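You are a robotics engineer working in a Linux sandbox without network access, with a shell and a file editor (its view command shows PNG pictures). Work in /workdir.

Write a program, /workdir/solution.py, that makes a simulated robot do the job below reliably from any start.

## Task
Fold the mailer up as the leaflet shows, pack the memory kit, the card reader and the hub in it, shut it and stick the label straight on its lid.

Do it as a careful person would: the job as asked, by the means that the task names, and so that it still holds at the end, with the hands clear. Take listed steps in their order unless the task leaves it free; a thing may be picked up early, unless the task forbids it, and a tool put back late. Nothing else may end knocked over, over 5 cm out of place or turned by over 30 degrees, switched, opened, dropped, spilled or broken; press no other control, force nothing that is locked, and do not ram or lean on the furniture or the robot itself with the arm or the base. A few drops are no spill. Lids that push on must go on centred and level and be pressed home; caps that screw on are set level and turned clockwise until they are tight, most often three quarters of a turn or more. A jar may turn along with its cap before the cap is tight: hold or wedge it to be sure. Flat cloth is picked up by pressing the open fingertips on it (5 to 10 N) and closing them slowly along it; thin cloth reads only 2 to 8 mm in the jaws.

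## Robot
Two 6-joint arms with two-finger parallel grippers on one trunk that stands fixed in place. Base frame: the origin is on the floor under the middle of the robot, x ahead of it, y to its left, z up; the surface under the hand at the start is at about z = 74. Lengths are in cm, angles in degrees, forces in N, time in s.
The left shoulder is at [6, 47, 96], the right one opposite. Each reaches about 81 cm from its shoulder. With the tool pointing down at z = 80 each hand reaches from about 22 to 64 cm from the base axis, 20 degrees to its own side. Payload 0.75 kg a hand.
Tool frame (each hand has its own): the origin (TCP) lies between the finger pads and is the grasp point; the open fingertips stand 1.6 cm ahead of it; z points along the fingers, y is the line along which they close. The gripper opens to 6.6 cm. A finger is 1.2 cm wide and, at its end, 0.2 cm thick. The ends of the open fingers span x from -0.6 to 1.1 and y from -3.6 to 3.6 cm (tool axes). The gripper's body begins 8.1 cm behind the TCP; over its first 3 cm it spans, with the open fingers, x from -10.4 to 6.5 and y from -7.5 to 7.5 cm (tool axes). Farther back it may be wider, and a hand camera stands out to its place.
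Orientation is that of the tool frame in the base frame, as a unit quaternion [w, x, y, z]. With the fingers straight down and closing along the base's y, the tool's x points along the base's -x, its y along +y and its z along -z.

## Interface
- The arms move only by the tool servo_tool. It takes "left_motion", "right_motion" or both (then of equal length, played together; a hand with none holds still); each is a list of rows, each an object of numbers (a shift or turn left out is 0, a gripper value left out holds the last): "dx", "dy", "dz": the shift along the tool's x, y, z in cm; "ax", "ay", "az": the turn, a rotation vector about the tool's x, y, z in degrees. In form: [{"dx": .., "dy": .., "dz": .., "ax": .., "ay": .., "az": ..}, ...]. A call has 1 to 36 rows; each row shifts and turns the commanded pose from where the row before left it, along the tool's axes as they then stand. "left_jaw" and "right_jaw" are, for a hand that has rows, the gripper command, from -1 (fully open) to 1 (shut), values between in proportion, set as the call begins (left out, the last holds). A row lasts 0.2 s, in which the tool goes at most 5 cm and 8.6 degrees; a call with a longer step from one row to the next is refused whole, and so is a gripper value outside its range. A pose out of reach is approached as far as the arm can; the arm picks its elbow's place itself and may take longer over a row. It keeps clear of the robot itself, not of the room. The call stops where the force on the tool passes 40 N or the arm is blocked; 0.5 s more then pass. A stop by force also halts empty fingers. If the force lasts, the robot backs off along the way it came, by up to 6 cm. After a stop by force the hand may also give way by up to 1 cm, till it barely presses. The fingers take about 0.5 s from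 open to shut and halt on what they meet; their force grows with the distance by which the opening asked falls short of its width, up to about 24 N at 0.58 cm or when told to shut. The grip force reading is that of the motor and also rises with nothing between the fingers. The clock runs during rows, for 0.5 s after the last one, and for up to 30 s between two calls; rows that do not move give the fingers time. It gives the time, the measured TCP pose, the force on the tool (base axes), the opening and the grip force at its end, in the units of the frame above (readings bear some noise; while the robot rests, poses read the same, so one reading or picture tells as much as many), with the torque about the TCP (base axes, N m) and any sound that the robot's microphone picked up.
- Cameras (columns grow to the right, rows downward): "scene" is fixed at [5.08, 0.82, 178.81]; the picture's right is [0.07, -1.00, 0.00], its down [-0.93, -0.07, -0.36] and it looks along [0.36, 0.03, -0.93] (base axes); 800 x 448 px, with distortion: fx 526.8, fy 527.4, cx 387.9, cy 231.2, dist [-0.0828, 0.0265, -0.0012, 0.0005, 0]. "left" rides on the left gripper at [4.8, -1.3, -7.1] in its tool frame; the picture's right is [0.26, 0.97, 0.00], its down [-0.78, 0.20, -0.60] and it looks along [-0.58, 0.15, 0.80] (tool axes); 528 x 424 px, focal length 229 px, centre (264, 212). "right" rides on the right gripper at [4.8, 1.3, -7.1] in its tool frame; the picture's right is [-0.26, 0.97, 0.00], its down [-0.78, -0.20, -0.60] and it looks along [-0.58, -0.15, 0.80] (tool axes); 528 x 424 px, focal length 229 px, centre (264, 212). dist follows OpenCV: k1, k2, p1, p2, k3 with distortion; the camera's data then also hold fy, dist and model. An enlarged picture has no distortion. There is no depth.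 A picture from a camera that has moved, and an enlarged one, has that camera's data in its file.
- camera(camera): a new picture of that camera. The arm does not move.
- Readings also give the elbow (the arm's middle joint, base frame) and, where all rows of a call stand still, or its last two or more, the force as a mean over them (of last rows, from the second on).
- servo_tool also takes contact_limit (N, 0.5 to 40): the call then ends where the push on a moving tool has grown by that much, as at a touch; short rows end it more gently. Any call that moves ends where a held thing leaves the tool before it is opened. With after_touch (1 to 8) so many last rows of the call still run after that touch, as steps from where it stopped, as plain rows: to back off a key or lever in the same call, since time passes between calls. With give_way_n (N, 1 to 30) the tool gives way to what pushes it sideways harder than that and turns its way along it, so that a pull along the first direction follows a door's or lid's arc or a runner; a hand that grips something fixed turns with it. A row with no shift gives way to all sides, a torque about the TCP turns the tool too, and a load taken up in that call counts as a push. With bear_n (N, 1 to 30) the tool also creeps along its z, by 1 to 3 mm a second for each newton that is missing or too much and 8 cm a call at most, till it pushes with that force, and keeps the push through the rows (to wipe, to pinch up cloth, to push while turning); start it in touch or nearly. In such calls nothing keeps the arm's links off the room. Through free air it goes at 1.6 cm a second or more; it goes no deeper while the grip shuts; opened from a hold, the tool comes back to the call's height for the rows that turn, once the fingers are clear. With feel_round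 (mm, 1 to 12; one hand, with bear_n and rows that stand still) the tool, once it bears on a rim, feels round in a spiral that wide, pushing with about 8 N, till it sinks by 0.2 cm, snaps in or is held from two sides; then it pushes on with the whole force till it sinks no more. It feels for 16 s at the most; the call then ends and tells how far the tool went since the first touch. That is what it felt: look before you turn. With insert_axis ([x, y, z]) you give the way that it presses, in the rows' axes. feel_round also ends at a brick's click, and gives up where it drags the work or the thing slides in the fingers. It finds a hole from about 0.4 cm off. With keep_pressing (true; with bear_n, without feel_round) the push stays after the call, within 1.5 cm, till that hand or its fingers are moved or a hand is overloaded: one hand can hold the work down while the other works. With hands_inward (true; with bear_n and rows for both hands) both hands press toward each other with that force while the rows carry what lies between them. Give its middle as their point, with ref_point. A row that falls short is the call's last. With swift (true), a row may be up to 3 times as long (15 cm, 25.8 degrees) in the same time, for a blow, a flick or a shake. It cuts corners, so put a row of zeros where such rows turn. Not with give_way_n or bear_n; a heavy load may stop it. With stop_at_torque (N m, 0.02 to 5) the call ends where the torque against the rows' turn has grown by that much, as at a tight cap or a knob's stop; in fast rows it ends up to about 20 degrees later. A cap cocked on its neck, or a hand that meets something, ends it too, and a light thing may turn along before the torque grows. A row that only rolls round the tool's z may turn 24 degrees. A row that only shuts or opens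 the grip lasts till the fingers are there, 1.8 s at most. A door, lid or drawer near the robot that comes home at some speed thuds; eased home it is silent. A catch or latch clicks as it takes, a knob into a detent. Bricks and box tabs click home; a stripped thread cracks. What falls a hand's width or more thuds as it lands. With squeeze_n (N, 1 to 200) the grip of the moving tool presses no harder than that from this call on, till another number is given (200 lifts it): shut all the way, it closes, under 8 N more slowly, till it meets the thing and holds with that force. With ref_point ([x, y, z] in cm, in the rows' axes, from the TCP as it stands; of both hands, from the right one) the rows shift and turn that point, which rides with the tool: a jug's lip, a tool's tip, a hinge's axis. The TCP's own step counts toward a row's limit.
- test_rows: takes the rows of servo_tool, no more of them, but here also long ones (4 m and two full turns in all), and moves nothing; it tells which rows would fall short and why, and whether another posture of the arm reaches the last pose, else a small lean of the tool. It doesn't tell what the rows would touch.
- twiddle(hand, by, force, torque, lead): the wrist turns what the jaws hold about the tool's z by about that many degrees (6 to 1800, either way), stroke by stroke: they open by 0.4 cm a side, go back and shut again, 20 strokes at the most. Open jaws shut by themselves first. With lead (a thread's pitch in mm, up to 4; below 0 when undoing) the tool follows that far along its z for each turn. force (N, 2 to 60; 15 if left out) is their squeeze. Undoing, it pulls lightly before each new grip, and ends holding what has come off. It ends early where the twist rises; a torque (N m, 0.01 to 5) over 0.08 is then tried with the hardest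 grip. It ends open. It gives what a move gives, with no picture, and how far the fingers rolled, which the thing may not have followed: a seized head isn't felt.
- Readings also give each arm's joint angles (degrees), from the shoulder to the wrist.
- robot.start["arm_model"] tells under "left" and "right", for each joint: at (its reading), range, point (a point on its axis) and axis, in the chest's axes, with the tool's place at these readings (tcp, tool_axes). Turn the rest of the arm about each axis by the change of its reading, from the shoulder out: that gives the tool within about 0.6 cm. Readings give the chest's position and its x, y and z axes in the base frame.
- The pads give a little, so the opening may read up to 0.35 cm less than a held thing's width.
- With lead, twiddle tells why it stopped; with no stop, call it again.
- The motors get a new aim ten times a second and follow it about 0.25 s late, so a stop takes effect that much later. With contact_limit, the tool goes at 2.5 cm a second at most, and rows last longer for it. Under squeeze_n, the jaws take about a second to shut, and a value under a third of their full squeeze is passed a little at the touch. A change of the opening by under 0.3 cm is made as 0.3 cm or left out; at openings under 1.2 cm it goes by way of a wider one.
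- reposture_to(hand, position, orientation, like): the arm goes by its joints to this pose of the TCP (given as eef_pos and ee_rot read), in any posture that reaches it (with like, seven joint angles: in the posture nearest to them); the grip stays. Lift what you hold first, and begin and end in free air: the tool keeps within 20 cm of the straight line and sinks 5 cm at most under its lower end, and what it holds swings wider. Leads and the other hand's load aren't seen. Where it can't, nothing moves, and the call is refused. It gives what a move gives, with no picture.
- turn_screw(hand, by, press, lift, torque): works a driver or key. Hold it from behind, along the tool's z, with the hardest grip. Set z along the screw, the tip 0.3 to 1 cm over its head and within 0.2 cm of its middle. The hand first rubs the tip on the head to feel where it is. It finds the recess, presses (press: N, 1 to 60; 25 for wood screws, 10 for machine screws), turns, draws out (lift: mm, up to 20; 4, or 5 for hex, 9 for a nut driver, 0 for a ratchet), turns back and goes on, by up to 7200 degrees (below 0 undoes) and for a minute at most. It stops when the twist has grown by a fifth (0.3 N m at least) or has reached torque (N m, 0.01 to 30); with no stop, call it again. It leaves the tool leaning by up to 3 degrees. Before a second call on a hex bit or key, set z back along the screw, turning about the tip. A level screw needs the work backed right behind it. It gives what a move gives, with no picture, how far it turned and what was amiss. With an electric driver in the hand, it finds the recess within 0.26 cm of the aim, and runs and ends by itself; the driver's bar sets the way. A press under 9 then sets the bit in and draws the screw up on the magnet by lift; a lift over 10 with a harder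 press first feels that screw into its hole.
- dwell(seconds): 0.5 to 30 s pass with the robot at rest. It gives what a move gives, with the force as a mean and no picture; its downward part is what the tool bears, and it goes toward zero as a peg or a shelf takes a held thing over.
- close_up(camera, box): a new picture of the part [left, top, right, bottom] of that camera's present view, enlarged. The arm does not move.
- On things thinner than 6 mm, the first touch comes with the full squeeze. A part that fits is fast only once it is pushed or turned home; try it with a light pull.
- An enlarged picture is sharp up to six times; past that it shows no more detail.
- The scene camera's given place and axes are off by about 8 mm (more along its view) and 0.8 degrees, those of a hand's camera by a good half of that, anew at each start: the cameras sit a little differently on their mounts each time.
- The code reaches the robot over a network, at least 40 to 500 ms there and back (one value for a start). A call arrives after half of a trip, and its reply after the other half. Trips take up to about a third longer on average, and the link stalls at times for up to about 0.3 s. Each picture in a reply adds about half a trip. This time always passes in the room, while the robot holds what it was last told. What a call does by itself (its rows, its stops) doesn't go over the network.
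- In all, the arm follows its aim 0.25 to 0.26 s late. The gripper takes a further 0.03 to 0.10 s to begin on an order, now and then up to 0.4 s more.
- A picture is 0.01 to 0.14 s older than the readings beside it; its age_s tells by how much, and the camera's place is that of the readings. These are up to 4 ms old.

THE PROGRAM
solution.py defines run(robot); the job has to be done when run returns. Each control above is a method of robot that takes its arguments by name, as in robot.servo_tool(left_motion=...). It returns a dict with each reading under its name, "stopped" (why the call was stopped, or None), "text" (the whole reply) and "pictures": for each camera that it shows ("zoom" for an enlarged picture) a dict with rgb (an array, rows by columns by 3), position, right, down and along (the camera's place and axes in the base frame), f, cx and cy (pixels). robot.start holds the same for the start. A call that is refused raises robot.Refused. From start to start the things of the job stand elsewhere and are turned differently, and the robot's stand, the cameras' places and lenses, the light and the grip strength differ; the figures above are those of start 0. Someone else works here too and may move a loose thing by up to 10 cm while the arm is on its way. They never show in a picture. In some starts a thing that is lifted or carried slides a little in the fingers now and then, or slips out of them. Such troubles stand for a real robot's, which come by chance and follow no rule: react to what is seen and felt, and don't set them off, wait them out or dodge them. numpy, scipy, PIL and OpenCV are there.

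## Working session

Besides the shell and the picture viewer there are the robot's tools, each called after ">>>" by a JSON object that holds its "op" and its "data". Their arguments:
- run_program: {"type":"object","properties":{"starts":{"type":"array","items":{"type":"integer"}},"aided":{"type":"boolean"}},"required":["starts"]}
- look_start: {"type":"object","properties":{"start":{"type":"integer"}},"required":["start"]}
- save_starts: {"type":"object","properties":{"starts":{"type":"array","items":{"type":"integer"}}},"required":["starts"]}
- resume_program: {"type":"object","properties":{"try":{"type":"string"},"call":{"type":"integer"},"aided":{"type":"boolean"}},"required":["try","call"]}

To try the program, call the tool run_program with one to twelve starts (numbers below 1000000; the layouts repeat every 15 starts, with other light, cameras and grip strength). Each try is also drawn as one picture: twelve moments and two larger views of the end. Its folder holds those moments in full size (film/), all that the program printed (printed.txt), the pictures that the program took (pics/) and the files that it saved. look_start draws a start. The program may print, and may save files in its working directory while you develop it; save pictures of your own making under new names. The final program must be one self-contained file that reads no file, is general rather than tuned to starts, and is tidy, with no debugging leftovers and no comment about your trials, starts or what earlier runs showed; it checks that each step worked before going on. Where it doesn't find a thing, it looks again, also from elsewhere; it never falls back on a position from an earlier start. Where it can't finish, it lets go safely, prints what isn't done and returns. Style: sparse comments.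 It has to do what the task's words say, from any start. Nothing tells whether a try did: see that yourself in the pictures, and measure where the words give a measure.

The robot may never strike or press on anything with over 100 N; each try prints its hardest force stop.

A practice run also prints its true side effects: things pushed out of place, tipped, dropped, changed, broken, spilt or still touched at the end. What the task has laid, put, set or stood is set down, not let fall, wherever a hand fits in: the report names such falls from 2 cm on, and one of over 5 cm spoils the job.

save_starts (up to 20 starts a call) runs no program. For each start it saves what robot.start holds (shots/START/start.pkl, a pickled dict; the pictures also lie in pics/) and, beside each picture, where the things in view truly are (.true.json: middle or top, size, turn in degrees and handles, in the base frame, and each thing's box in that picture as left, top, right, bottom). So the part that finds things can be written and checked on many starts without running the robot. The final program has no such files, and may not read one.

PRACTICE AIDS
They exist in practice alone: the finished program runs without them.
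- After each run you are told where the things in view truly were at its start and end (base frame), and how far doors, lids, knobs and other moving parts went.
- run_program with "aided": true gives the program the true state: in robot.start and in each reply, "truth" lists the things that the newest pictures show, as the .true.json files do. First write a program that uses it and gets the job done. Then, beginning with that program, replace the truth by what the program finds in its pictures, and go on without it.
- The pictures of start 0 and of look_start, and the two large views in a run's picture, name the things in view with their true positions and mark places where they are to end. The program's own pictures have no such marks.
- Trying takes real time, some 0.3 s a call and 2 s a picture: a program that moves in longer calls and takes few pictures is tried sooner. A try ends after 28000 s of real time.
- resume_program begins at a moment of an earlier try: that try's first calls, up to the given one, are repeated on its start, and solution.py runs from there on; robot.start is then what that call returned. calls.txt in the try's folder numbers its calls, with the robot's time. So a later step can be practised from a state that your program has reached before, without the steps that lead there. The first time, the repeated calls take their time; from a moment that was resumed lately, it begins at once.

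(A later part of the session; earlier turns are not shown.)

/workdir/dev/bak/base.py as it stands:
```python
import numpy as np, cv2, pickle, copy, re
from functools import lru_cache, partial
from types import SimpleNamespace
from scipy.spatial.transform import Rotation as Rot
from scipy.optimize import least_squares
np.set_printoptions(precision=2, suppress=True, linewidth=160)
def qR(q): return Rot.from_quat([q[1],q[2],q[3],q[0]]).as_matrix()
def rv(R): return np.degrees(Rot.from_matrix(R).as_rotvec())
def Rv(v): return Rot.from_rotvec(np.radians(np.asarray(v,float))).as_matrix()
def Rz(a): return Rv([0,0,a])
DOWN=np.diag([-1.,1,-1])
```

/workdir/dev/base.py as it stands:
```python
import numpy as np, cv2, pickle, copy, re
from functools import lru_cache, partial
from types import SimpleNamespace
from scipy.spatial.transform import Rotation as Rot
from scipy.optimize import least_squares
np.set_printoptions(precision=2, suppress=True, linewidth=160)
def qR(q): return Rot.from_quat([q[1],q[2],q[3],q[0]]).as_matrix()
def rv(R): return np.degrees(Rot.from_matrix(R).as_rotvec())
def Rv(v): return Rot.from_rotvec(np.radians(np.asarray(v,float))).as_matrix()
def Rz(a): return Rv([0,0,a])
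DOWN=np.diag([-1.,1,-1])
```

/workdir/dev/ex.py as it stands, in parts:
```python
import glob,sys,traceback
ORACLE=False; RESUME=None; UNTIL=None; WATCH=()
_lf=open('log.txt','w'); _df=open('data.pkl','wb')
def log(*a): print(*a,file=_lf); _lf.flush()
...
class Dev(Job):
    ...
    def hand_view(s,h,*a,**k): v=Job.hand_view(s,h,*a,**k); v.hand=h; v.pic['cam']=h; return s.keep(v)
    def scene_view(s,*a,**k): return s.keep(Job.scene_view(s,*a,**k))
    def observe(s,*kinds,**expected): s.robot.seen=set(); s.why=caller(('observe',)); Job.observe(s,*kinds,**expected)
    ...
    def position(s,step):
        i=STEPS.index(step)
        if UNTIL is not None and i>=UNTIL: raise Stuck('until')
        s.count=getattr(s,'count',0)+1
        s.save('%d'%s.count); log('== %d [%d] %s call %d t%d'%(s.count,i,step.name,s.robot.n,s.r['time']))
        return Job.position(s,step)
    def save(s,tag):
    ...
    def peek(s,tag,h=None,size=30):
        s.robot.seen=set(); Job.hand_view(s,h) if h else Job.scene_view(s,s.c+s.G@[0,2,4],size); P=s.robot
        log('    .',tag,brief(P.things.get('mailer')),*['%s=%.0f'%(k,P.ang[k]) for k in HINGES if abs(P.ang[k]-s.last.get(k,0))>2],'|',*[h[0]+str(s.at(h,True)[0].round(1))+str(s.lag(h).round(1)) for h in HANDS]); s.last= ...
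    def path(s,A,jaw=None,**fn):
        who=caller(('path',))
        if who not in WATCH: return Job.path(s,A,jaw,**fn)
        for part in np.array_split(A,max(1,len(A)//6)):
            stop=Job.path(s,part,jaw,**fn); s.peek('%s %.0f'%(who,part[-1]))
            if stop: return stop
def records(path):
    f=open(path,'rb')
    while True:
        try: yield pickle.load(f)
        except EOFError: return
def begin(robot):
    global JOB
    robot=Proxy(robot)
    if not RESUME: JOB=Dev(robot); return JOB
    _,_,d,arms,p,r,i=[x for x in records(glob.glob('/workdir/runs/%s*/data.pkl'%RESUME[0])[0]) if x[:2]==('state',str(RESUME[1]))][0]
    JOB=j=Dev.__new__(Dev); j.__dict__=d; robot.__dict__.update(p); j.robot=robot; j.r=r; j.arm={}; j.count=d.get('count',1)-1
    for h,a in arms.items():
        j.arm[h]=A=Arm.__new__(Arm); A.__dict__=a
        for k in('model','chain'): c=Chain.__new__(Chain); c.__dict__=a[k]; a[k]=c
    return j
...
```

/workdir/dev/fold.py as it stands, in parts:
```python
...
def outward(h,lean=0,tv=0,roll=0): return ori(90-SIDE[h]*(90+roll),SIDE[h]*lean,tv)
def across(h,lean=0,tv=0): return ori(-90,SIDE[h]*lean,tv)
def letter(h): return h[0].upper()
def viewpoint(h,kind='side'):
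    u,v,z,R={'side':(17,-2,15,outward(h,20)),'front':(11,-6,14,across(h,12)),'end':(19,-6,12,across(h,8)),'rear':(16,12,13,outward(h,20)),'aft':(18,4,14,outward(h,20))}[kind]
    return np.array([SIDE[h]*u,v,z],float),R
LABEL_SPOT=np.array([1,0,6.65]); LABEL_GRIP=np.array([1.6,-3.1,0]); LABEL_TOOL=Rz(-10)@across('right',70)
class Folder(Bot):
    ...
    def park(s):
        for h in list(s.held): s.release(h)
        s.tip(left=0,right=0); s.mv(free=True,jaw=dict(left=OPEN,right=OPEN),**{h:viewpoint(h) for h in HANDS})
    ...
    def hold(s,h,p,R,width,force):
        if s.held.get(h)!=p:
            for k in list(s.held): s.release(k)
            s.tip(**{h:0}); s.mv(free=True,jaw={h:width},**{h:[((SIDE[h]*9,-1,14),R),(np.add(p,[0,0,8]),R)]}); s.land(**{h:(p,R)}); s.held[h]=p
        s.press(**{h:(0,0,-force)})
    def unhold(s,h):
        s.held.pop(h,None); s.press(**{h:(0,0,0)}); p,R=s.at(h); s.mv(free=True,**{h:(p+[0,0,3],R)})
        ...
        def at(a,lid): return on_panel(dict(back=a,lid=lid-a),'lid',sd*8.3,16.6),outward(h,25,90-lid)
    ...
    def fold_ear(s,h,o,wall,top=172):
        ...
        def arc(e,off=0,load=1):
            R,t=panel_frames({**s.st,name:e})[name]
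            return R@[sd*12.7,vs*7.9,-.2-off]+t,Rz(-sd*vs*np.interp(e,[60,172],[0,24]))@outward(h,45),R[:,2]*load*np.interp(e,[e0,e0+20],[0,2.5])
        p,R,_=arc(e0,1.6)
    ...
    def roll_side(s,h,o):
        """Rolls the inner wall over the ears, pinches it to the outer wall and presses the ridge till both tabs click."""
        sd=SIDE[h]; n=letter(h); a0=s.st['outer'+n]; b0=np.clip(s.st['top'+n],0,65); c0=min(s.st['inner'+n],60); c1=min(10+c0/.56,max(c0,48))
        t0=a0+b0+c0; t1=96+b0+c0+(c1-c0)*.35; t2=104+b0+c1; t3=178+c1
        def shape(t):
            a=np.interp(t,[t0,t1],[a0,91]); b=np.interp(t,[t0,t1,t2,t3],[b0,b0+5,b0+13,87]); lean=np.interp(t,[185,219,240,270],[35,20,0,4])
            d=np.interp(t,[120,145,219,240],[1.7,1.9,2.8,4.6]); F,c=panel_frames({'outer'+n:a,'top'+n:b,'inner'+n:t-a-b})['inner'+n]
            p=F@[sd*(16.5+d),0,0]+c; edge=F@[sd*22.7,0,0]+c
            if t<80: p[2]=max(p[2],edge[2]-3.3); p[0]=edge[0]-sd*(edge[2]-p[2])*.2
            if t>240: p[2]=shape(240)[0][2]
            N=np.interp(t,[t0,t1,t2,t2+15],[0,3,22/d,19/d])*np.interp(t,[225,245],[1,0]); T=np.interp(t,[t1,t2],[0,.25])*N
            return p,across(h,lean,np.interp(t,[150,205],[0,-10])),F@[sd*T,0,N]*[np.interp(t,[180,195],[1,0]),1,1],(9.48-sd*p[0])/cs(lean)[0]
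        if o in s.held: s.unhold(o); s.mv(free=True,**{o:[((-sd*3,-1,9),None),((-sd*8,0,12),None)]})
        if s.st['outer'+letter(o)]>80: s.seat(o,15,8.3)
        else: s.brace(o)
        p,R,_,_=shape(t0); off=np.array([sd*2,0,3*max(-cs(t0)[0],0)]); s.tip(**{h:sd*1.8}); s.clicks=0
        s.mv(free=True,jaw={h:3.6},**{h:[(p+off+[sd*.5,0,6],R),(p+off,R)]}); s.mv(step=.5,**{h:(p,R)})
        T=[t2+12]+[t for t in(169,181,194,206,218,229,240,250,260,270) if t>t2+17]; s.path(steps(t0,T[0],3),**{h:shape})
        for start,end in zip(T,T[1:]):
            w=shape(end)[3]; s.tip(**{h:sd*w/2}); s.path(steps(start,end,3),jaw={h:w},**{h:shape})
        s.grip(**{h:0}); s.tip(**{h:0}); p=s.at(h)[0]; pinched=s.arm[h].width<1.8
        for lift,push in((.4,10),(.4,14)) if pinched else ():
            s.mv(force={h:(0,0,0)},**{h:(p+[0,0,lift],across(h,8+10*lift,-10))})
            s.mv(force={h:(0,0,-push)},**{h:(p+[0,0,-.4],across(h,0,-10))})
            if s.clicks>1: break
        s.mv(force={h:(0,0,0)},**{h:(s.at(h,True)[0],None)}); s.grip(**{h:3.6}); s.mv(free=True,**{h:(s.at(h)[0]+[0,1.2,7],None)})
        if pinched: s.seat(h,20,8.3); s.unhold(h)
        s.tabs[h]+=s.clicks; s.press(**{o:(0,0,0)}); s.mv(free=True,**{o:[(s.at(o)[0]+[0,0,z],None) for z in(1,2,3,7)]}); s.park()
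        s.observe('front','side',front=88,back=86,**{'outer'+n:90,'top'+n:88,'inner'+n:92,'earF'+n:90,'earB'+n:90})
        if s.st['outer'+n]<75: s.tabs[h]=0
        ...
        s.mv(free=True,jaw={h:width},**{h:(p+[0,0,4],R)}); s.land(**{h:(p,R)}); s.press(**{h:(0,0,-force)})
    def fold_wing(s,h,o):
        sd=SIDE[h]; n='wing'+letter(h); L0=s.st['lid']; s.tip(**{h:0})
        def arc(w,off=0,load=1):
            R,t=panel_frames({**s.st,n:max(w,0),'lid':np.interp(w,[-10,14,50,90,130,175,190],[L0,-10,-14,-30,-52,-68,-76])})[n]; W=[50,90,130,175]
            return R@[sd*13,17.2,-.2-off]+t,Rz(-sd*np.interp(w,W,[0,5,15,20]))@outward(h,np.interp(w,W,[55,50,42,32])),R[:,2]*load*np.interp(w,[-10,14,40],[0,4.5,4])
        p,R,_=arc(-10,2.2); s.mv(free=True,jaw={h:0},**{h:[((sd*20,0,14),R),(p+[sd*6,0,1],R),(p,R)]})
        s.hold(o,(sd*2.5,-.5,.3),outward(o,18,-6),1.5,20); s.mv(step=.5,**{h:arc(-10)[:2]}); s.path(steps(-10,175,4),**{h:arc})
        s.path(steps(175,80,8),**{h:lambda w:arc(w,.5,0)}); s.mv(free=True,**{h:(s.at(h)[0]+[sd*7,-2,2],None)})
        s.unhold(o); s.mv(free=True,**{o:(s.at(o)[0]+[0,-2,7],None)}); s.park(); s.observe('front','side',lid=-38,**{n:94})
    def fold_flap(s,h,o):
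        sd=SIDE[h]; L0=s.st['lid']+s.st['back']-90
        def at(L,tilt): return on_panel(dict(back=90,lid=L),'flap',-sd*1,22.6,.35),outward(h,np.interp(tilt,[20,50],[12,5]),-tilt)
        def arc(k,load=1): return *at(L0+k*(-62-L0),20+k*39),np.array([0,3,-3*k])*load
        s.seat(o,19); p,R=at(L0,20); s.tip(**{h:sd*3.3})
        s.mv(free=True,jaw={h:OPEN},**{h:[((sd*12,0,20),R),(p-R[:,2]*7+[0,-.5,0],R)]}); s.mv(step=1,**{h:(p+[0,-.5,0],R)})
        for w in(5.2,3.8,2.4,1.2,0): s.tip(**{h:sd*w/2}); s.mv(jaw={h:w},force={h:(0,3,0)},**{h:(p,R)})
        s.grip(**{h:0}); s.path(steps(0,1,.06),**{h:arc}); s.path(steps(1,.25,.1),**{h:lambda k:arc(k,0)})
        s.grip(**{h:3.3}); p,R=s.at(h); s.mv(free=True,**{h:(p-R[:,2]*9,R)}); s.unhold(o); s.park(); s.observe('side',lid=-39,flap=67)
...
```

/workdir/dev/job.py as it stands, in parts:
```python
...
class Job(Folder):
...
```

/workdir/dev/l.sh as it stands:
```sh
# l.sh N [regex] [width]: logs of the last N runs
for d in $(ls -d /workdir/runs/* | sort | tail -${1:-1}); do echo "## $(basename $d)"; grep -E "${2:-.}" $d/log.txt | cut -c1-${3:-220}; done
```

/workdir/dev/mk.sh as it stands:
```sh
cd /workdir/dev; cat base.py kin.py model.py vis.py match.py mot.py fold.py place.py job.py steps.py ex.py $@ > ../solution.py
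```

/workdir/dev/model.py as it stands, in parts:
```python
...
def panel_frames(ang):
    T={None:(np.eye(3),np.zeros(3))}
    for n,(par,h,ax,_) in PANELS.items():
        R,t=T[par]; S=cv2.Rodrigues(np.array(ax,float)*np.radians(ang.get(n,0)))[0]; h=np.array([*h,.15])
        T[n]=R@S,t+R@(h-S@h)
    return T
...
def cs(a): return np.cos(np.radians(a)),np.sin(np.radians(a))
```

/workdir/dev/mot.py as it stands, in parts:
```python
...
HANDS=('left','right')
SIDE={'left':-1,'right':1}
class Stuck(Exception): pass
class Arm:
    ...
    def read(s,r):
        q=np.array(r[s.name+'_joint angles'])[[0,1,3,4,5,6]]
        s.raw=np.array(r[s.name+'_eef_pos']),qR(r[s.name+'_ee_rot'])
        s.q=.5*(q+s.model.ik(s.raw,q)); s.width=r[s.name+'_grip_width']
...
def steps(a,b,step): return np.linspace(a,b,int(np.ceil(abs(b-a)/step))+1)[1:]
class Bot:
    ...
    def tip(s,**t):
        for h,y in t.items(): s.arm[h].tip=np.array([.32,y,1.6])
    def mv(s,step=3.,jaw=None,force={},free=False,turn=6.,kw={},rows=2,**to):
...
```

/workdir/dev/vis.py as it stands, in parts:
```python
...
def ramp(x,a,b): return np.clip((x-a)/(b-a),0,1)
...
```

```bash
cd /workdir/dev; python - <<'E'
s=open('ex.py').read()
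s=s.replace("ORACLE=False; RESUME=None; UNTIL=None; WATCH=()","ORACLE=False; RESUME=None; UNTIL=None; WATCH=(); MORE=None; EVERY=6; ZOOM=None")
s=s.replace("""    _,_,d,arms,p,r,i=[x for x in records(glob.glob('/workdir/runs/%s*/data.pkl'%RESUME[0])[0]) if x[:2]==('state',str(RESUME[1]))][0]
""","""    S=robot.start; far=lambda x:abs(x[5]['time']-S['time'])/20+sum(np.abs(np.subtract(x[5][h+'_joint angles'],S[h+'_joint angles'])).sum() for h in HANDS)
    x=min(({0:n,**dict(enumerate(x[1:],1))} for n in RESUME for x in records(glob.glob('/workdir/runs/%s*/data.pkl'%n)[0]) if x[0]=='state'),key=far); log('resume',x[0],x[1],'%.1f'%far(x))
    _,_,d,arms,p,r,i=x.values()
""")
s=s.replace("j.count=d.get('count',1)-1","j.count=j.first=d.get('count',1)-1")
s=s.replace("""        s.count=getattr(s,'count',0)+1
""","""        s.count=getattr(s,'count',0)+1
        if MORE and s.count>s.first+MORE: raise Stuck('more')
""")
s=s.replace("""        s.robot.seen=set(); Job.hand_view(s,h) if h else Job.scene_view(s,s.c+s.G@[0,2,4],size); P=s.robot
""","""        s.robot.seen=set(); P=s.robot; c,size=ZOOM(s,tag) if ZOOM else ([0,2,4],size); Job.hand_view(s,h) if h else Job.scene_view(s,s.c+s.G@c,size)
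""")
s=s.replace("max(1,len(A)//6)","max(1,len(A)//EVERY)")
open('ex.py','w').write(s)
E
cat > cfg.py <<'E'
RESUME=['068_start18','068_start21']; MORE=1; WATCH=('fold_wing','roll_side','fold_ear'); EVERY=4
def ZOOM(s,tag):
    sd=1 if 'right' in s.tried[-1] else -1
    return ([sd*7,9,9],20) if 'wing' in tag else ([sd*9,0,5],16) if 'roll' in tag else ([sd*8,-4,3],14)
E
sh mk.sh cfg.py; ls /workdir/runs | tail -10; cat /workdir/runs/068_start21*/calls.txt | sed -n '470,480p'
```

```text
067_start7
067_start8
068_start15
068_start16
068_start17
068_start18
068_start19
068_start20
068_start21
068_start23
470 863.9 s close_up
471 864.5 s close_up
472 865.0 s close_up
473 865.6 s close_up
474 866.1 s close_up
475 866.6 s close_up
476 867.2 s close_up
477 868.7 s servo_tool
478 870.6 s servo_tool
479 872.1 s servo_tool
480 873.6 s servo_tool
```

>>> {"op": "resume_program", "data": {"try": "068_start21", "call": 518, "aided": true}}

```text
start 21: the program ran to its end; ended at 1026 s after 50 calls; force stops 0; side effects: none; picture: runs/069_start21/film.png
truly, at the start (base frame, cm): mailer middle [32.5, 14.2, 74.1], turned -88.0 degrees; memory kit middle [53.7, 45.1, 75.2], turned -117.0 degrees; mailer inside top [32.9, 14.2, 74.3], turned -88.0 degrees; card reader middle [47.0, 48.5, 75.2], turned -117.0 degrees; hub middle [40.2, 52.0, 75.2], turned -117.0 degrees; label middle [34.1, -28.1, 81.5], turned -103.0 degrees; mailer right front ear middle [24.5, 2.5, 74.1], turned to -0.0 degrees (shut 90.0, open 0.0); mailer right outer wall middle [33.0, 1.6, 74.1], turned to -0.0 degrees (shut 90.0, open 0.0); mailer right wall top middle [33.2, -2.0, 74.1], turned to 0.0 degrees (shut 90.0, open 0.0); mailer front wall middle [23.9, 13.8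, 74.1], turned to 0.0 degrees (shut 90.0, open 0.0); mailer right inner wall middle [33.3, -5.5, 74.1], turned to 0.0 degrees (shut 90.0, open 0.0); mailer right back ear middle [41.5, 3.2, 74.1], turned to 0.0 degrees (shut 90.0, open 0.0); mailer back wall middle [41.2, 14.5, 74.1], turned to -0.0 degrees (shut 90.0, open 0.0); mailer left inner wall middle [31.7, 33.9, 74.1], turned to 0.0 degrees (shut 90.0, open 0.0); mailer left wall top middle [31.9, 30.4, 74.1], turned to 0.0 degrees (shut 90.0, open 0.0); mailer left outer wall middle [32.0, 26.8, 74.1], turned to -0.0 degrees (shut 90.0, open 0.0)
truly, at the end (base frame, cm): mailer middle [31.0, 8.0, 74.1], turned -91.0 degrees; memory kit middle [53.7, 45.1, 75.2], turned -117.0 degrees; mailer inside top [31.4, 8.0, 74.3], turned -91.0 degrees; card reader middle [47.0, 48.5, 75.2], turned -117.0 degrees; hub middle [40.2, 52.0, 75.2], turned -117.0 degrees; label middle [34.1, -28.1, 81.5], turned -103.0 degrees; mailer right wall top middle [30.9, -1.0, 80.7], turned to 89.3 degrees (shut 90.0, open 0.0); mailer left wall top middle [31.1, 17.1, 80.6], turned to 94.1 degrees (shut 90.0, open 0.0); mailer right lid wing middle [39.1, -2.3, 85.4], turned to 33.0 degrees (shut 90.0, open 0.0); mailer left lid wing middle [40.3, 18.5, 84.4], turned to -1.2 degrees (shut 90.0, open 0.0); mailer right outer wall middle [30.9, -1.3, 77.4], turned to 89.6 degrees (shut 90.0, open 0.0); mailer right front ear middle [27.9, -0.9, 77.3], turned to 89.7 degrees (shut 90.0, open 0.0); mailer right inner wall middle [30.9, -0.6, 77.5], turned to 90.0 degrees (shut 90.0, open 0.0); mailer left outer wall middle [31.1, 17.4, 77.4], turned to 89.6 degrees (shut 90.0, open 0.0); mailer left front ear middle [28.1, 17.1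, 77.3], turned to 89.5 degrees (shut 90.0, open 0.0); mailer left inner wall middle [31.1, 16.7, 77.4], turned to 85.3 degrees (shut 90.0, open 0.0)
truly, parts that move: mailer right front ear turns from 90 (shut) to 0 (open) degrees: -0 at the start, -11.4 to 172 on the way, 89.7 at the end; mailer right outer wall turns from 90 (shut) to 0 (open) degrees: -0 at the start, -0.8 to 90.5 on the way, 89.6 at the end; mailer right wall top turns from 90 (shut) to 0 (open) degrees: 0 at the start, 0 to 98.2 on the way, 89.3 at the end; mailer front wall turns from 90 (shut) to 0 (open) degrees: 0 at the start, 0 to 140.5 on the way, 89.7 at the end; mailer right inner wall turns from 90 (shut) to 0 (open) degrees: 0 at the start, 0 to 105.4 on the way, 90 at the end; mailer right back ear turns from 90 (shut) to 0 (open) degrees: 0 at the start, -62.9 to 171.6 on the way, 89.6 at the end; mailer back wall turns from 90 (shut) to 0 (open) degrees: -0 at the start, -0 to 110.6 on the way, 89.2 at the end; mailer left inner wall turns from 90 (shut) to 0 (open) degrees: 0 at the start, 0 to 116.2 on the way, 85.3 at the end
```

>>> {"op": "resume_program", "data": {"try": "068_start18", "call": 318, "aided": true}}

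```text
start 18: the program ran to its end; ended at 604 s after 81 calls; force stops 0; side effects: none; picture: runs/070_start18/film.png
truly, at the start (base frame, cm): mailer middle [35.4, 11.3, 74.1], turned -87.0 degrees; memory kit middle [45.4, 42.0, 75.2], turned 82.0 degrees; mailer inside top [35.8, 11.3, 74.3], turned -87.0 degrees; card reader middle [52.9, 40.9, 75.2], turned 82.0 degrees; hub middle [60.5, 39.9, 75.2], turned 82.0 degrees; label middle [32.9, -32.3, 81.5], turned -95.0 degrees; mailer right front ear middle [27.4, -0.4, 74.1], turned to -0.0 degrees (shut 90.0, open 0.0); mailer right outer wall middle [35.9, -1.3, 74.1], turned to -0.0 degrees (shut 90.0, open 0.0); mailer front wall middle [26.7, 10.9, 74.1], turned to 0.0 degrees (shut 90.0, open 0.0); mailer right wall top middle [36.1, -4.8, 74.1], turned to 0.0 degrees (shut 90.0, open 0.0); mailer right inner wall middle [36.2, -8.4, 74.1], turned to 0.0 degrees (shut 90.0, open 0.0); mailer right back ear middle [44.4, 0.3, 74.1], turned to 0.0 degrees (shut 90.0, open 0.0); mailer back wall middle [44.0, 11.7, 74.1], turned to -0.0 degrees (shut 90.0, open 0.0); mailer left inner wall middle [34.5, 31.0, 74.1], turned to 0.0 degrees (shut 90.0, open 0.0); mailer left front ear middle [26.3, 22.3, 74.1], turned to -0.0 degrees (shut 90.0, open 0.0); mailer left wall top middle [34.6, 27.5, 74.1], turned to 0.0 degrees (shut 90.0, open 0.0)
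truly, at the end (base frame, cm): mailer middle [37.4, 0.6, 74.1], turned -92.0 degrees; memory kit middle [45.4, 42.0, 75.2], turned 82.0 degrees; mailer inside top [37.8, 0.6, 74.3], turned -92.0 degrees; card reader middle [52.9, 40.9, 75.2], turned 82.0 degrees; label middle [32.9, -32.3, 81.5], turned -95.0 degrees; mailer left wall top middle [37.9, 14.1, 79.5], turned to 38.5 degrees (shut 90.0, open 0.0); mailer left inner wall middle [37.8, 11.1, 80.9], turned to 71.1 degrees (shut 90.0, open 0.0); mailer right lid wing middle [45.5, -10.3, 84.9], turned to 0.2 degrees (shut 90.0, open 0.0); mailer right front ear middle [33.4, -8.9, 77.6], turned to 74.0 degrees (shut 90.0, open 0.0); mailer left lid wing middle [46.3, 10.9, 84.9], turned to -0.1 degrees (shut 90.0, open 0.0); mailer left front ear middle [34.2, 9.8, 77.6], turned to 88.5 degrees (shut 90.0, open 0.0); mailer left outer wall middle [37.8, 12.0, 76.7], turned to 50.7 degrees (shut 90.0, open 0.0); mailer right back ear middle [40.1, -9.2, 77.3], turned to 72.5 degrees (shut 90.0, open 0.0); mailer right wall top middle [36.7, -15.5, 74.2], turned to 0.9 degrees (shut 90.0, open 0.0); mailer right inner wall middle [36.6, -19.0, 74.3], turned to 0.2 degrees (shut 90.0, open 0.0); mailer right outer wall middle [36.9, -11.9, 74.2], turned to 0.4 degrees (shut 90.0, open 0.0)
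truly, parts that move: mailer right front ear turns from 90 (shut) to 0 (open) degrees: -0 at the start, -14.9 to 168.6 on the way, 74 at the end; mailer right outer wall turns from 90 (shut) to 0 (open) degrees: -0 at the start, -0.6 to 1.3 on the way, 0.4 at the end; mailer front wall turns from 90 (shut) to 0 (open) degrees: 0 at the start, 0 to 142.1 on the way, 80.8 at the end; mailer right wall top turns from 90 (shut) to 0 (open) degrees: 0 at the start, 0 to 1.3 on the way, 0.9 at the end; mailer right inner wall turns from 90 (shut) to 0 (open) degrees: 0 at the start, 0 to 0.3 on the way, 0.2 at the end; mailer right back ear turns from 90 (shut) to 0 (open) degrees: 0 at the start, -44.4 to 169 on the way, 72.5 at the end; mailer back wall turns from 90 (shut) to 0 (open) degrees: -0 at the start, -0 to 117.8 on the way, 89.3 at the end; mailer left inner wall turns from 90 (shut) to 0 (open) degrees: 0 at the start, 0 to 121.1 on the way, 71.1 at the end
```

```bash
cd /workdir/dev; sh l.sh 2 . 260
```

```text
## 069_start21
resume 068_start21 18 1.5
== 18 [8] folding the right wing call 518 t936
    . fold_wing 10 (31.0, 8.0, 74.1, -91.0, 0) earBR=90 wingR=43 | l[ 2.7 -0.6  0.5][ 0.2 -0.1  0.2] r[12.4  5.3 11.7][-0.6 -1.1 -0.2]
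    . fold_wing 29 (31.0, 8.0, 74.1, -91.0, 0) wingR=33 | l[ 2.7 -0.6  0.5][ 0.2 -0.1  0.2] r[11.6  3.  12.2][-0.9 -1.4 -0. ]
    . fold_wing 49 (31.0, 8.0, 74.1, -91.0, 0) | l[ 2.7 -0.6  0.5][ 0.2 -0.1  0.2] r[10.7  2.  12.5][-0.8 -1.4 -0.1]
    . fold_wing 65 (31.0, 8.0, 74.1, -91.0, 0) | l[ 2.7 -0.6  0.5][ 0.2 -0.1  0.2] r[ 9.8  2.1 13.1][-0.8 -1.2  0. ]
    . fold_wing 81 (31.0, 8.0, 74.1, -91.0, 0) | l[ 2.7 -0.6  0.6][ 0.2 -0.1  0.3] r[ 8.6  2.7 13.7][-0.7 -0.8  0.2]
    . fold_wing 96 (31.0, 8.0, 74.1, -91.0, 0) lid=-33 | l[ 2.7 -0.6  0.6][ 0.2 -0.1  0.3] r[ 7.5  3.9 13.9][-0.5 -0.4  0.2]
    . fold_wing 112 (31.0, 8.0, 74.1, -91.0, 0) | l[ 2.7 -0.6  0.6][ 0.2 -0.1  0.3] r[ 6.3  5.5 13.8][-0.3 -0.1  0.1]
    . fold_wing 128 (31.0, 8.0, 74.1, -91.0, 0) | l[ 2.7 -0.6  0.6][ 0.2 -0.1  0.3] r[ 5.3  7.  13.1][-0.1  0.  -0.1]
    . fold_wing 144 (31.0, 8.0, 74.1, -91.0, 0) | l[ 2.7 -0.6  0.6][ 0.2 -0.1  0.3] r[ 4.6  8.4 11.8][ 0.2  0.2 -0.3]
    . fold_wing 159 (31.0, 8.0, 74.1, -91.0, 0) lid=-48 | l[ 2.7 -0.6  0.6][ 0.2 -0.1  0.3] r[ 3.9  9.4 10.5][ 0.2  0.2 -0.4]
    . fold_wing 175 (31.0, 8.0, 74.1, -91.0, 0) lid=-67 | l[ 2.7 -0.6  0.6][ 0.2 -0.1  0.3] r[ 3.8 10.4  9. ][ 0.5  0.4 -0.3]
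    . fold_wing 143 (31.0, 8.0, 74.1, -91.0, 0) lid=-43 | l[ 2.7 -0.6  0.6][ 0.2 -0.1  0.3] r[ 4.8  8.  12.1][ 0.   0.1 -0.4]
    . fold_wing 112 (31.0, 8.0, 74.1, -91.0, 0) | l[ 2.7 -0.6  0.6][ 0.2 -0.1  0.3] r[ 7.1  5.5 13.5][-0.1  0.1 -0.3]
    . fold_wing 80 (31.0, 8.0, 74.1, -91.0, 0) | l[ 2.7 -0.6  0.6][ 0.2 -0.1  0.3] r[ 9.8  3.8 13.2][ 0.   0.2 -0.3]
  fold_wing t1018 (31.0, 8.0, 74.1, -91.0, 0) d(-0.0 0.6 1.2) lid=(-43) topR=89(79) wingR=33
STUCK more
## 070_start18
resume 068_start18 12 1.0
== 12 [6] locking the left side wall call 318 t496
    . roll_side 68 (36.7, 1.2, 74.2, -90.0, 0) front=78 back=88 earFR=88 earBR=101 outerL=44 innerL=22 | l[-16.1   0.1   7.7][0.1 0.1 0.1] r[5.5 0.2 5.3][-0.3 -0.2  0. ]
    . roll_side 80 (36.7, 1.2, 74.2, -90.0, 0) outerL=55 | l[-13.8   0.1   7.7][0.2 0.1 0.1] r[5.5 0.2 5.3][-0.3 -0.2  0. ]
    . roll_side 92 (36.7, 1.2, 74.2, -90.0, 0) outerL=64 | l[-12.5   0.1   8.2][ 0.1  0.1 -0.1] r[5.5 0.2 5.3][-0.3 -0.2  0. ]
    . roll_side 104 (36.7, 1.2, 74.2, -90.0, 0) outerL=74 | l[-11.    0.    8.7][0.2 0.  0. ] r[5.6 0.2 5.3][-0.2 -0.2  0. ]
    . roll_side 116 (36.7, 1.2, 74.2, -90.0, 0) outerL=84 | l[-9.4 -0.1  8.8][ 0.2 -0.1 -0.1] r[5.6 0.2 5.3][-0.2 -0.2  0. ]
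    . roll_side 128 (36.7, 1.2, 74.2, -90.0, 0) outerL=90 topL=9 innerL=30 | l[-8.1 -0.1  8.6][ 0.1 -0.1 -0.2] r[5.6 0.2 5.3][-0.2 -0.2 -0. ]
    . roll_side 140 (36.7, 1.2, 74.1, -90.0, 0) topL=15 innerL=39 | l[-7.7 -0.1  8.3][ 0.1 -0.1 -0.3] r[5.6 0.2 5.3][-0.2 -0.2  0. ]
    . roll_side 152 (36.7, 1.2, 74.1, -90.0, 0) topL=30 | l[-6.9 -0.4  8. ][ 0.4 -0.4 -0.4] r[5.6 0.2 5.3][-0.2 -0.2  0. ]
    . roll_side 164 (36.7, 1.2, 74.1, -90.0, 0) topL=41 innerL=42 | l[-6.7 -0.5  7.5][ 0.2 -0.5 -0.5] r[5.6 0.2 5.3][-0.2 -0.2  0. ]
    . roll_side 181 (36.7, 1.2, 74.1, -90.0, 0) topL=66 | l[-6.5 -0.5  6.6][-0.1 -0.5 -0.7] r[5.6 0.2 5.3][-0.2 -0.2  0. ]
    . roll_side 194 (36.7, 1.2, 74.1, -90.0, 0) topL=72 innerL=45 | l[-6.3 -0.4  6. ][-0.1 -0.4 -0.6] r[5.6 0.2 5.3][-0.2 -0.2  0. ]
    . roll_side 206 (36.7, 1.2, 74.1, -90.0, 0) innerL=56 | l[-6.1 -0.3  5.5][ 0.  -0.3 -0.4] r[5.6 0.2 5.3][-0.2 -0.2  0. ]
    . roll_side 218 (36.7, 1.2, 74.1, -90.0, 0) innerL=68 earFL=93 | l[-6.2 -0.3  4.9][ 0.  -0.3 -0.3] r[5.6 0.2 5.3][-0.2 -0.2  0. ]
    . roll_side 229 (36.7, 1.2, 74.1, -90.0, 0) innerL=75 earFL=89 | l[-5.9 -0.2  3.9][ 0.2 -0.2 -0.1] r[5.6 0.2 5.3][-0.2 -0.2  0. ]
    . roll_side 240 (36.7, 1.2, 74.1, -90.0, 0) innerL=83 | l[-5.9  0.1  3.1][0.2 0.1 0.3] r[5.6 0.2 5.3][-0.2 -0.2 -0. ]
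    . roll_side 250 (36.7, 0.9, 74.1, -90.0, 0) topL=63 innerL=98 | l[-6.5 -0.   2.8][ 0.3 -0.   0. ] r[5.7 0.2 5.2][-0.1 -0.2 -0.1]
  !! 367 roll_side stopped in row 4 (left hand): the held thing left the tool; the commanded pose is now the measured one
    . roll_side 260 (36.7, 0.9, 74.4, -90.0, 1) earBR=92 topL=61 innerL=107 | l[-7.  -0.1  3.2][ 0.6 -0.1  0.4] r[5.8 0.3 5.3][ 0.  -0.1 -0. ]
    . roll_side 270 (36.8, 1.1, 74.3, -90.0, 1) earFR=80 earBR=84 innerL=119 | l[-8.  -0.1  3.1][ 0.4 -0.1  0.3] r[5.9 0.3 5.2][ 0.1 -0.1 -0.1]
   grip roll_side 0.90 [ 0.4 -0.1  0.3]
   seat left other width 1.52 lag [ 0.42  0.25 -0.21]
  roll_side t599 (37.4, 0.6, 74.1, -92.0, 0) d(0.1 0.3 -0.0) front=81 back=(90) innerR=0(26) earFR=74 earBR=72 outerL=51 topL=38(49) innerL=71(60) earFL=88 earBL=89
STUCK more
```

```bash
cd /workdir/runs; ls 069_start21/pics | head -60 | tr '\n' ' '; ls 070_start18/pics | tr '\n' ' '; cat /workdir/dev/mont.py
```

```text
573_zoom.json 573_zoom.png 582_zoom.json 582_zoom.png 584_zoom.json 584_zoom.png 586_zoom.json 586_zoom.png 588_zoom.json 588_zoom.png 590_zoom.json 590_zoom.png 593_zoom.json 593_zoom.png 595_zoom.json 595_zoom.png 597_zoom.json 597_zoom.png 599_zoom.json 599_zoom.png 601_zoom.json 601_zoom.png 603_zoom.json 603_zoom.png 605_zoom.json 605_zoom.png 607_zoom.json 607_zoom.png 609_zoom.json 609_zoom.png 616_left.json 616_left.png 617_right.json 617_right.png 619_left.json 619_left.png 620_right.json 620_right.png 621_zoom.json 621_zoom.png 622_zoom.json 622_zoom.png 623_zoom.json 623_zoom.png 624_zoom.json 624_zoom.png 360_zoom.json 360_zoom.png 379_zoom.json 379_zoom.png 381_zoom.json 381_zoom.png 383_zoom.json 383_zoom.png 386_zoom.json 386_zoom.png 388_zoom.json 388_zoom.png 390_zoom.json 390_zoom.png 392_zoom.json 392_zoom.png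 394_zoom.json 394_zoom.png 396_zoom.json 396_zoom.png 398_zoom.json 398_zoom.png 400_zoom.json 400_zoom.png 402_zoom.json 402_zoom.png 404_zoom.json 404_zoom.png 406_zoom.json 406_zoom.png 408_zoom.json 408_zoom.png 410_zoom.json 410_zoom.png 413_zoom.json 413_zoom.png 415_zoom.json 415_zoom.png 436_left.json 436_left.png 437_right.json 437_right.png 439_left.json 439_left.png 440_right.json 440_right.png 441_zoom.json 441_zoom.png 442_zoom.json 442_zoom.png 444_zoom.json 444_zoom.png 445_zoom.json 445_zoom.png import sys
from PIL import Image, ImageDraw
# usage: mont.py out cols scale files...
out,cols,sc=sys.argv[1],int(sys.argv[2]),float(sys.argv[3])
fs=sys.argv[4:]
ims=[Image.open(f).convert('RGB') for f in fs]
ims=[i.resize((int(i.width*sc),int(i.height*sc)),Image.LANCZOS) for i in ims]
w=max(i.width for i in ims);h=max(i.height for i in ims)
W=Image.new('RGB',(w*cols,h*((len(ims)+cols-1)//cols)))
d=ImageDraw.Draw(W)
for k,i in enumerate(ims):
    W.paste(i,((k%cols)*w,(k//cols)*h)); d.text(((k%cols)*w+3,(k//cols)*h+3),fs[k].split('/')[-1][:-4],fill=(255,0,255))
W.save(out)
```

```bash
cd /workdir/runs; python ../dev/mont.py /tmp/a.png 3 .55 069_start21/pics/{573,582,584,586,588,590}_zoom.png; python ../dev/mont.py /tmp/b.png 3 .55 070_start18/pics/{396,398,400,402,404,406,408,410,415}_zoom.png
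```

```text
(no output)
```

View /tmp/a.png

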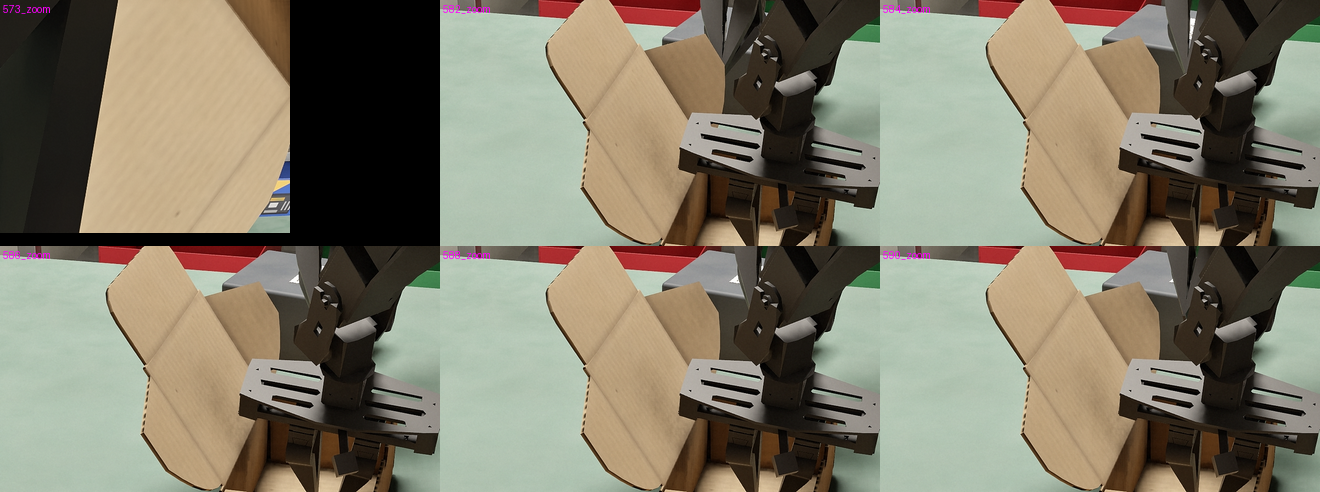

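View /tmp/b.png

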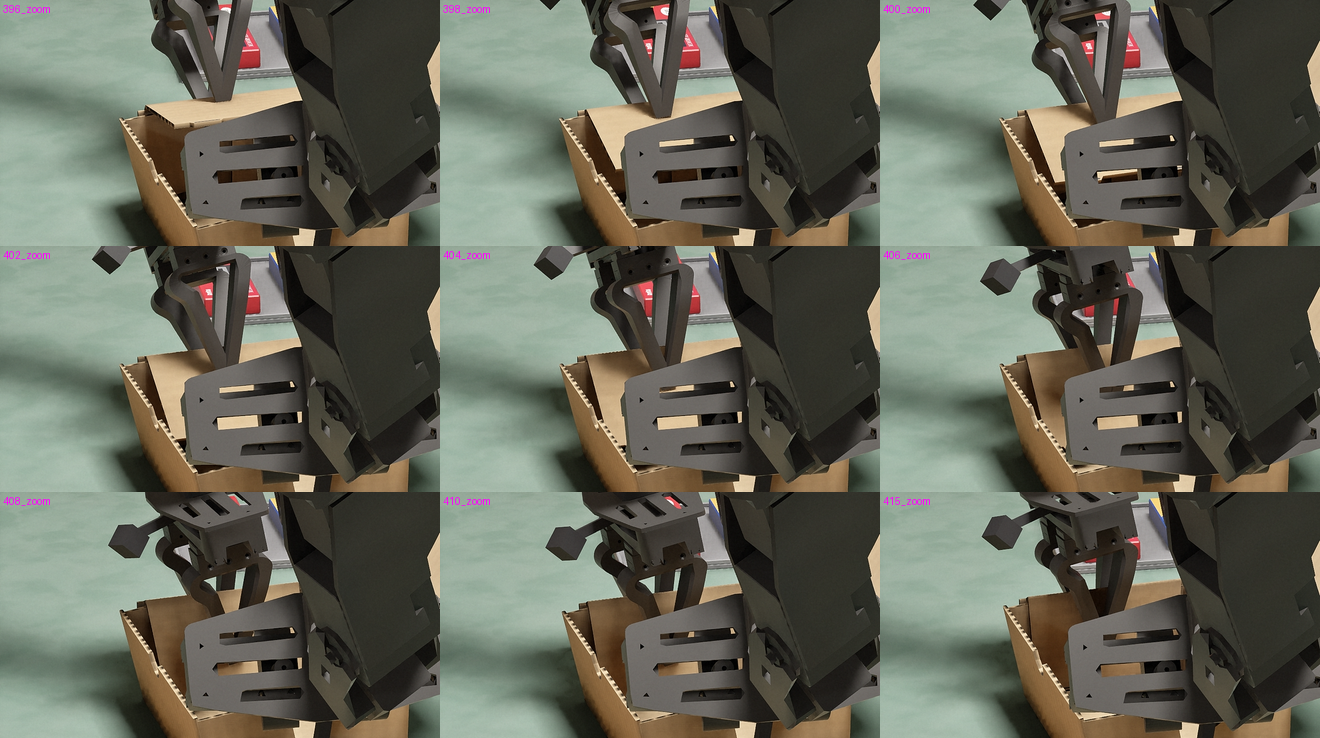

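```bash
cd /workdir/dev; python - <<'E'
s=open('fold.py').read()
old=s[s.index("    def fold_wing"):s.index("    def fold_flap")]
new='''    def fold_wing(s,h,o):
        sd=SIDE[h]; n='wing'+letter(h); L0=s.st['lid']; w0=np.clip(s.st[n],0,90); s.tip(**{h:0})
        def arc(w,off=0,load=1):
            W=[14,50,90,130,175]; k=ramp(w,w0-10,w0+14); tool=Rz(-sd*np.interp(w,W,[0,0,5,15,20]))@outward(h,np.interp(w,W,[55,48,42,38,32]))
            R,t=panel_frames({**s.st,n:max(w,w0),'lid':L0+k*np.interp(w,W,[24,18,4,-14,-30])})[n]
            return R@[sd*np.interp(w,W,[11.9,11.7,11.6,11.8,12.6]),17.2,-proud(tool,R[:,2],2.2)-off]+t,tool,R[:,2]*load*k*4
        p,R,_=arc(w0-10,1.5); s.mv(free=True,jaw={h:0},**{h:[((sd*20,0,14),R),(p+[sd*7,0,1],R),(p,R)]})
        s.hold(o,(sd*2.5,-.5,.3),outward(o,18,-6),1.5,20); s.mv(step=.5,**{h:arc(w0-10)[:2]}); s.path(steps(w0-10,175,4),**{h:arc})
        s.path(steps(175,80,8),**{h:lambda w:arc(w,.5,0)}); s.mv(free=True,**{h:(s.at(h)[0]+[sd*7,-2,2],None)})
        s.unhold(o); s.mv(free=True,**{o:(s.at(o)[0]+[0,-2,7],None)}); s.park(); s.observe('front','side',lid=-38,**{n:94})
'''
s=s.replace(old,new)
s=s.replace("def letter(h): return h[0].upper()\n",'''def letter(h): return h[0].upper()
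def proud(R,normal,length):
    """How far the last stretch of the shut fingers stands out from their tip along a normal."""
    x,y,z=normal@R; return max(abs(x)*(.6+.3*t)+abs(y)*(.2+.4*t)-z*t for t in(0,length))
''')
s=s.replace("""            return R@[sd*12.7,vs*7.9,-.2-off]+t,""","""            return R@[sd*12.7,vs*np.interp(e,[10,55],[7.9 if wall=='back' else 6.4,7.9]),-.2-off]+t,""")
old=s[s.index("            d=np.interp(t,[120,145,219,240]"):s.index("        if o in s.held: s.unhold(o); s.mv(free=True,**{o:[((-sd*3,-1,9)")]
new='''            d=np.interp(t,[120,150],[1.7,1.3]) if t<180 else np.interp(t,[252,270],[1.25/cs(min(t,252)-180)[0],4.7])
            F,c=panel_frames({'outer'+n:a,'top'+n:b,'inner'+n:t-a-b})['inner'+n]; p=F@[sd*(16.5+d),0,0]+c; edge=F@[sd*22.7,0,0]+c
            if t<80: p[2]=max(p[2],edge[2]-3.3); p[0]=edge[0]-sd*(edge[2]-p[2])*.2
            N=np.interp(t,[t0,t1,t2,t2+15],[0,3,24/(d+.5),21/(d+.5)]); T=np.interp(t,[t1,t2,200,230],[0,.25,.25,.5])*N
            return p,across(h,lean,np.interp(t,[150,205],[0,-10])),F@[sd*T,0,N]*[np.interp(t,[180,195],[1,0]),1,1],(9.48-sd*p[0])/cs(lean)[0]
'''
s=s.replace(old,new)
s=s.replace("lean=np.interp(t,[185,219,240,270],[35,20,0,4])","lean=np.interp(t,[185,225,250,270],[35,15,0,4])")
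s=s.replace("(169,181,194,206,218,229,240,250,260,270)","(169,181,200,220,235,244,252,261,270)")
open('fold.py','w').write(s)
E
cat > cfg.py <<'E'
RESUME=['068_start18','068_start21']; MORE=1; WATCH=('fold_wing','roll_side','fold_ear'); EVERY=4
def ZOOM(s,tag):
    sd=1 if 'right' in s.tried[-1] else -1
    return ([sd*7,8,10],15) if 'wing' in tag else ([sd*9,0,5],16) if 'roll' in tag else ([sd*8,-4,3],14)
E
sh mk.sh cfg.py; cat load.py; time python dry.py 3 6
```

```text
import sys,glob,time
for f in ('base','kin','model','vis','match','mot','fold','place','job','steps'): exec(compile(open(f'/workdir/dev/{f}.py').read(),f,'exec'))
exec(open('/workdir/dev/lay2.py').read())
3 959s  (40,6,-90) (33,10,-94) (37,2,-90) (31,9,-90) 
    raise_side:140 hands 0.6; brace:145 jumpr -28.1; seat:180 jumpr -33.5; fold_wing:188 hands 0.7; fold_wing:189 hands 0.9
6 975s  (40,6,-90) (37,11,-86) (37,2,-90) (31,14,-86) (31,9,-90) 
    raise_side:140 hands 0.6; brace:145 jumpr -28.1; fold_wing:188 hands 0.7; fold_wing:189 hands 0.9; pick_label:179 platr 1.0
real	0m34.468s
user	0m32.905s
sys	0m1.696s
```

```bash
cd /workdir/dev; sed -i 's/MORE=1/MORE=2/' cfg.py; sed -i 's/        if MORE and s.count>s.first+MORE: raise/        if MORE and s.count>s.first+(MORE(s) if callable(MORE) else MORE): raise/' ex.py; sed -i "s/MORE=2/MORE=lambda s:2 if 'wing' in s.tried[-1] else 1/" cfg.py; sh mk.sh cfg.py; cat cfg.py
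```

```text
RESUME=['068_start18','068_start21']; MORE=lambda s:2 if 'wing' in s.tried[-1] else 1; WATCH=('fold_wing','roll_side','fold_ear'); EVERY=4
def ZOOM(s,tag):
    sd=1 if 'right' in s.tried[-1] else -1
    return ([sd*7,8,10],15) if 'wing' in tag else ([sd*9,0,5],16) if 'roll' in tag else ([sd*8,-4,3],14)
```

>>> {"op": "resume_program", "data": {"try": "068_start18", "call": 318, "aided": true}}

```text
start 18: the program ran to its end; ended at 602 s after 79 calls; force stops 0; side effects: none; picture: runs/071_start18/film.png
truly, at the start (base frame, cm): mailer middle [35.4, 11.3, 74.1], turned -87.0 degrees; memory kit middle [45.4, 42.0, 75.2], turned 82.0 degrees; mailer inside top [35.8, 11.3, 74.3], turned -87.0 degrees; card reader middle [52.9, 40.9, 75.2], turned 82.0 degrees; hub middle [60.5, 39.9, 75.2], turned 82.0 degrees; label middle [32.9, -32.3, 81.5], turned -95.0 degrees; mailer right front ear middle [27.4, -0.4, 74.1], turned to -0.0 degrees (shut 90.0, open 0.0); mailer right outer wall middle [35.9, -1.3, 74.1], turned to -0.0 degrees (shut 90.0, open 0.0); mailer front wall middle [26.7, 10.9, 74.1], turned to 0.0 degrees (shut 90.0, open 0.0); mailer right wall top middle [36.1, -4.8, 74.1], turned to 0.0 degrees (shut 90.0, open 0.0); mailer right inner wall middle [36.2, -8.4, 74.1], turned to 0.0 degrees (shut 90.0, open 0.0); mailer right back ear middle [44.4, 0.3, 74.1], turned to 0.0 degrees (shut 90.0, open 0.0); mailer back wall middle [44.0, 11.7, 74.1], turned to -0.0 degrees (shut 90.0, open 0.0); mailer left inner wall middle [34.5, 31.0, 74.1], turned to 0.0 degrees (shut 90.0, open 0.0); mailer left front ear middle [26.3, 22.3, 74.1], turned to -0.0 degrees (shut 90.0, open 0.0); mailer left wall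 top middle [34.6, 27.5, 74.1], turned to 0.0 degrees (shut 90.0, open 0.0)
truly, at the end (base frame, cm): mailer middle [37.5, 0.5, 74.1], turned -93.0 degrees; memory kit middle [45.4, 42.0, 75.2], turned 82.0 degrees; mailer inside top [37.9, 0.5, 74.3], turned -93.0 degrees; card reader middle [52.9, 40.9, 75.2], turned 82.0 degrees; label middle [32.9, -32.3, 81.5], turned -95.0 degrees; mailer left wall top middle [38.3, 13.9, 79.6], turned to 39.8 degrees (shut 90.0, open 0.0); mailer left inner wall middle [38.1, 10.8, 80.9], turned to 70.4 degrees (shut 90.0, open 0.0); mailer right lid wing middle [45.5, -10.6, 84.9], turned to 0.2 degrees (shut 90.0, open 0.0); mailer right front ear middle [33.4, -8.8, 77.6], turned to 76.3 degrees (shut 90.0, open 0.0); mailer left lid wing middle [46.7, 10.6, 84.9], turned to -0.1 degrees (shut 90.0, open 0.0); mailer left front ear middle [34.5, 9.6, 77.6], turned to 91.9 degrees (shut 90.0, open 0.0); mailer left outer wall middle [38.2, 11.9, 76.7], turned to 51.5 degrees (shut 90.0, open 0.0); mailer right back ear middle [40.1, -9.3, 77.3], turned to 73.2 degrees (shut 90.0, open 0.0); mailer right wall top middle [36.6, -15.7, 74.2], turned to 0.9 degrees (shut 90.0, open 0.0); mailer right inner wall middle [36.4, -19.2, 74.3], turned to 0.2 degrees (shut 90.0, open 0.0); mailer right outer wall middle [36.8, -12.1, 74.2], turned to 0.5 degrees (shut 90.0, open 0.0)
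truly, parts that move: mailer right front ear turns from 90 (shut) to 0 (open) degrees: -0 at the start, -0 to 91.8 on the way, 76.3 at the end; mailer right outer wall turns from 90 (shut) to 0 (open) degrees: -0 at the start, -0 to 0.6 on the way, 0.5 at the end; mailer front wall turns from 90 (shut) to 0 (open) degrees: 0 at the start, 0 to 85 on the way, 81.2 at the end; mailer right wall top turns from 90 (shut) to 0 (open) degrees: 0 at the start, 0 to 1 on the way, 0.9 at the end; mailer right inner wall turns from 90 (shut) to 0 (open) degrees: 0 at the start, 0 to 0.2 on the way, 0.2 at the end; mailer right back ear turns from 90 (shut) to 0 (open) degrees: 0 at the start, 0 to 100.6 on the way, 73.2 at the end; mailer back wall turns from 90 (shut) to 0 (open) degrees: -0 at the start, -0 to 92.6 on the way, 89.1 at the end; mailer left inner wall turns from 90 (shut) to 0 (open) degrees: 0 at the start, 0 to 119.7 on the way, 70.4 at the end
```

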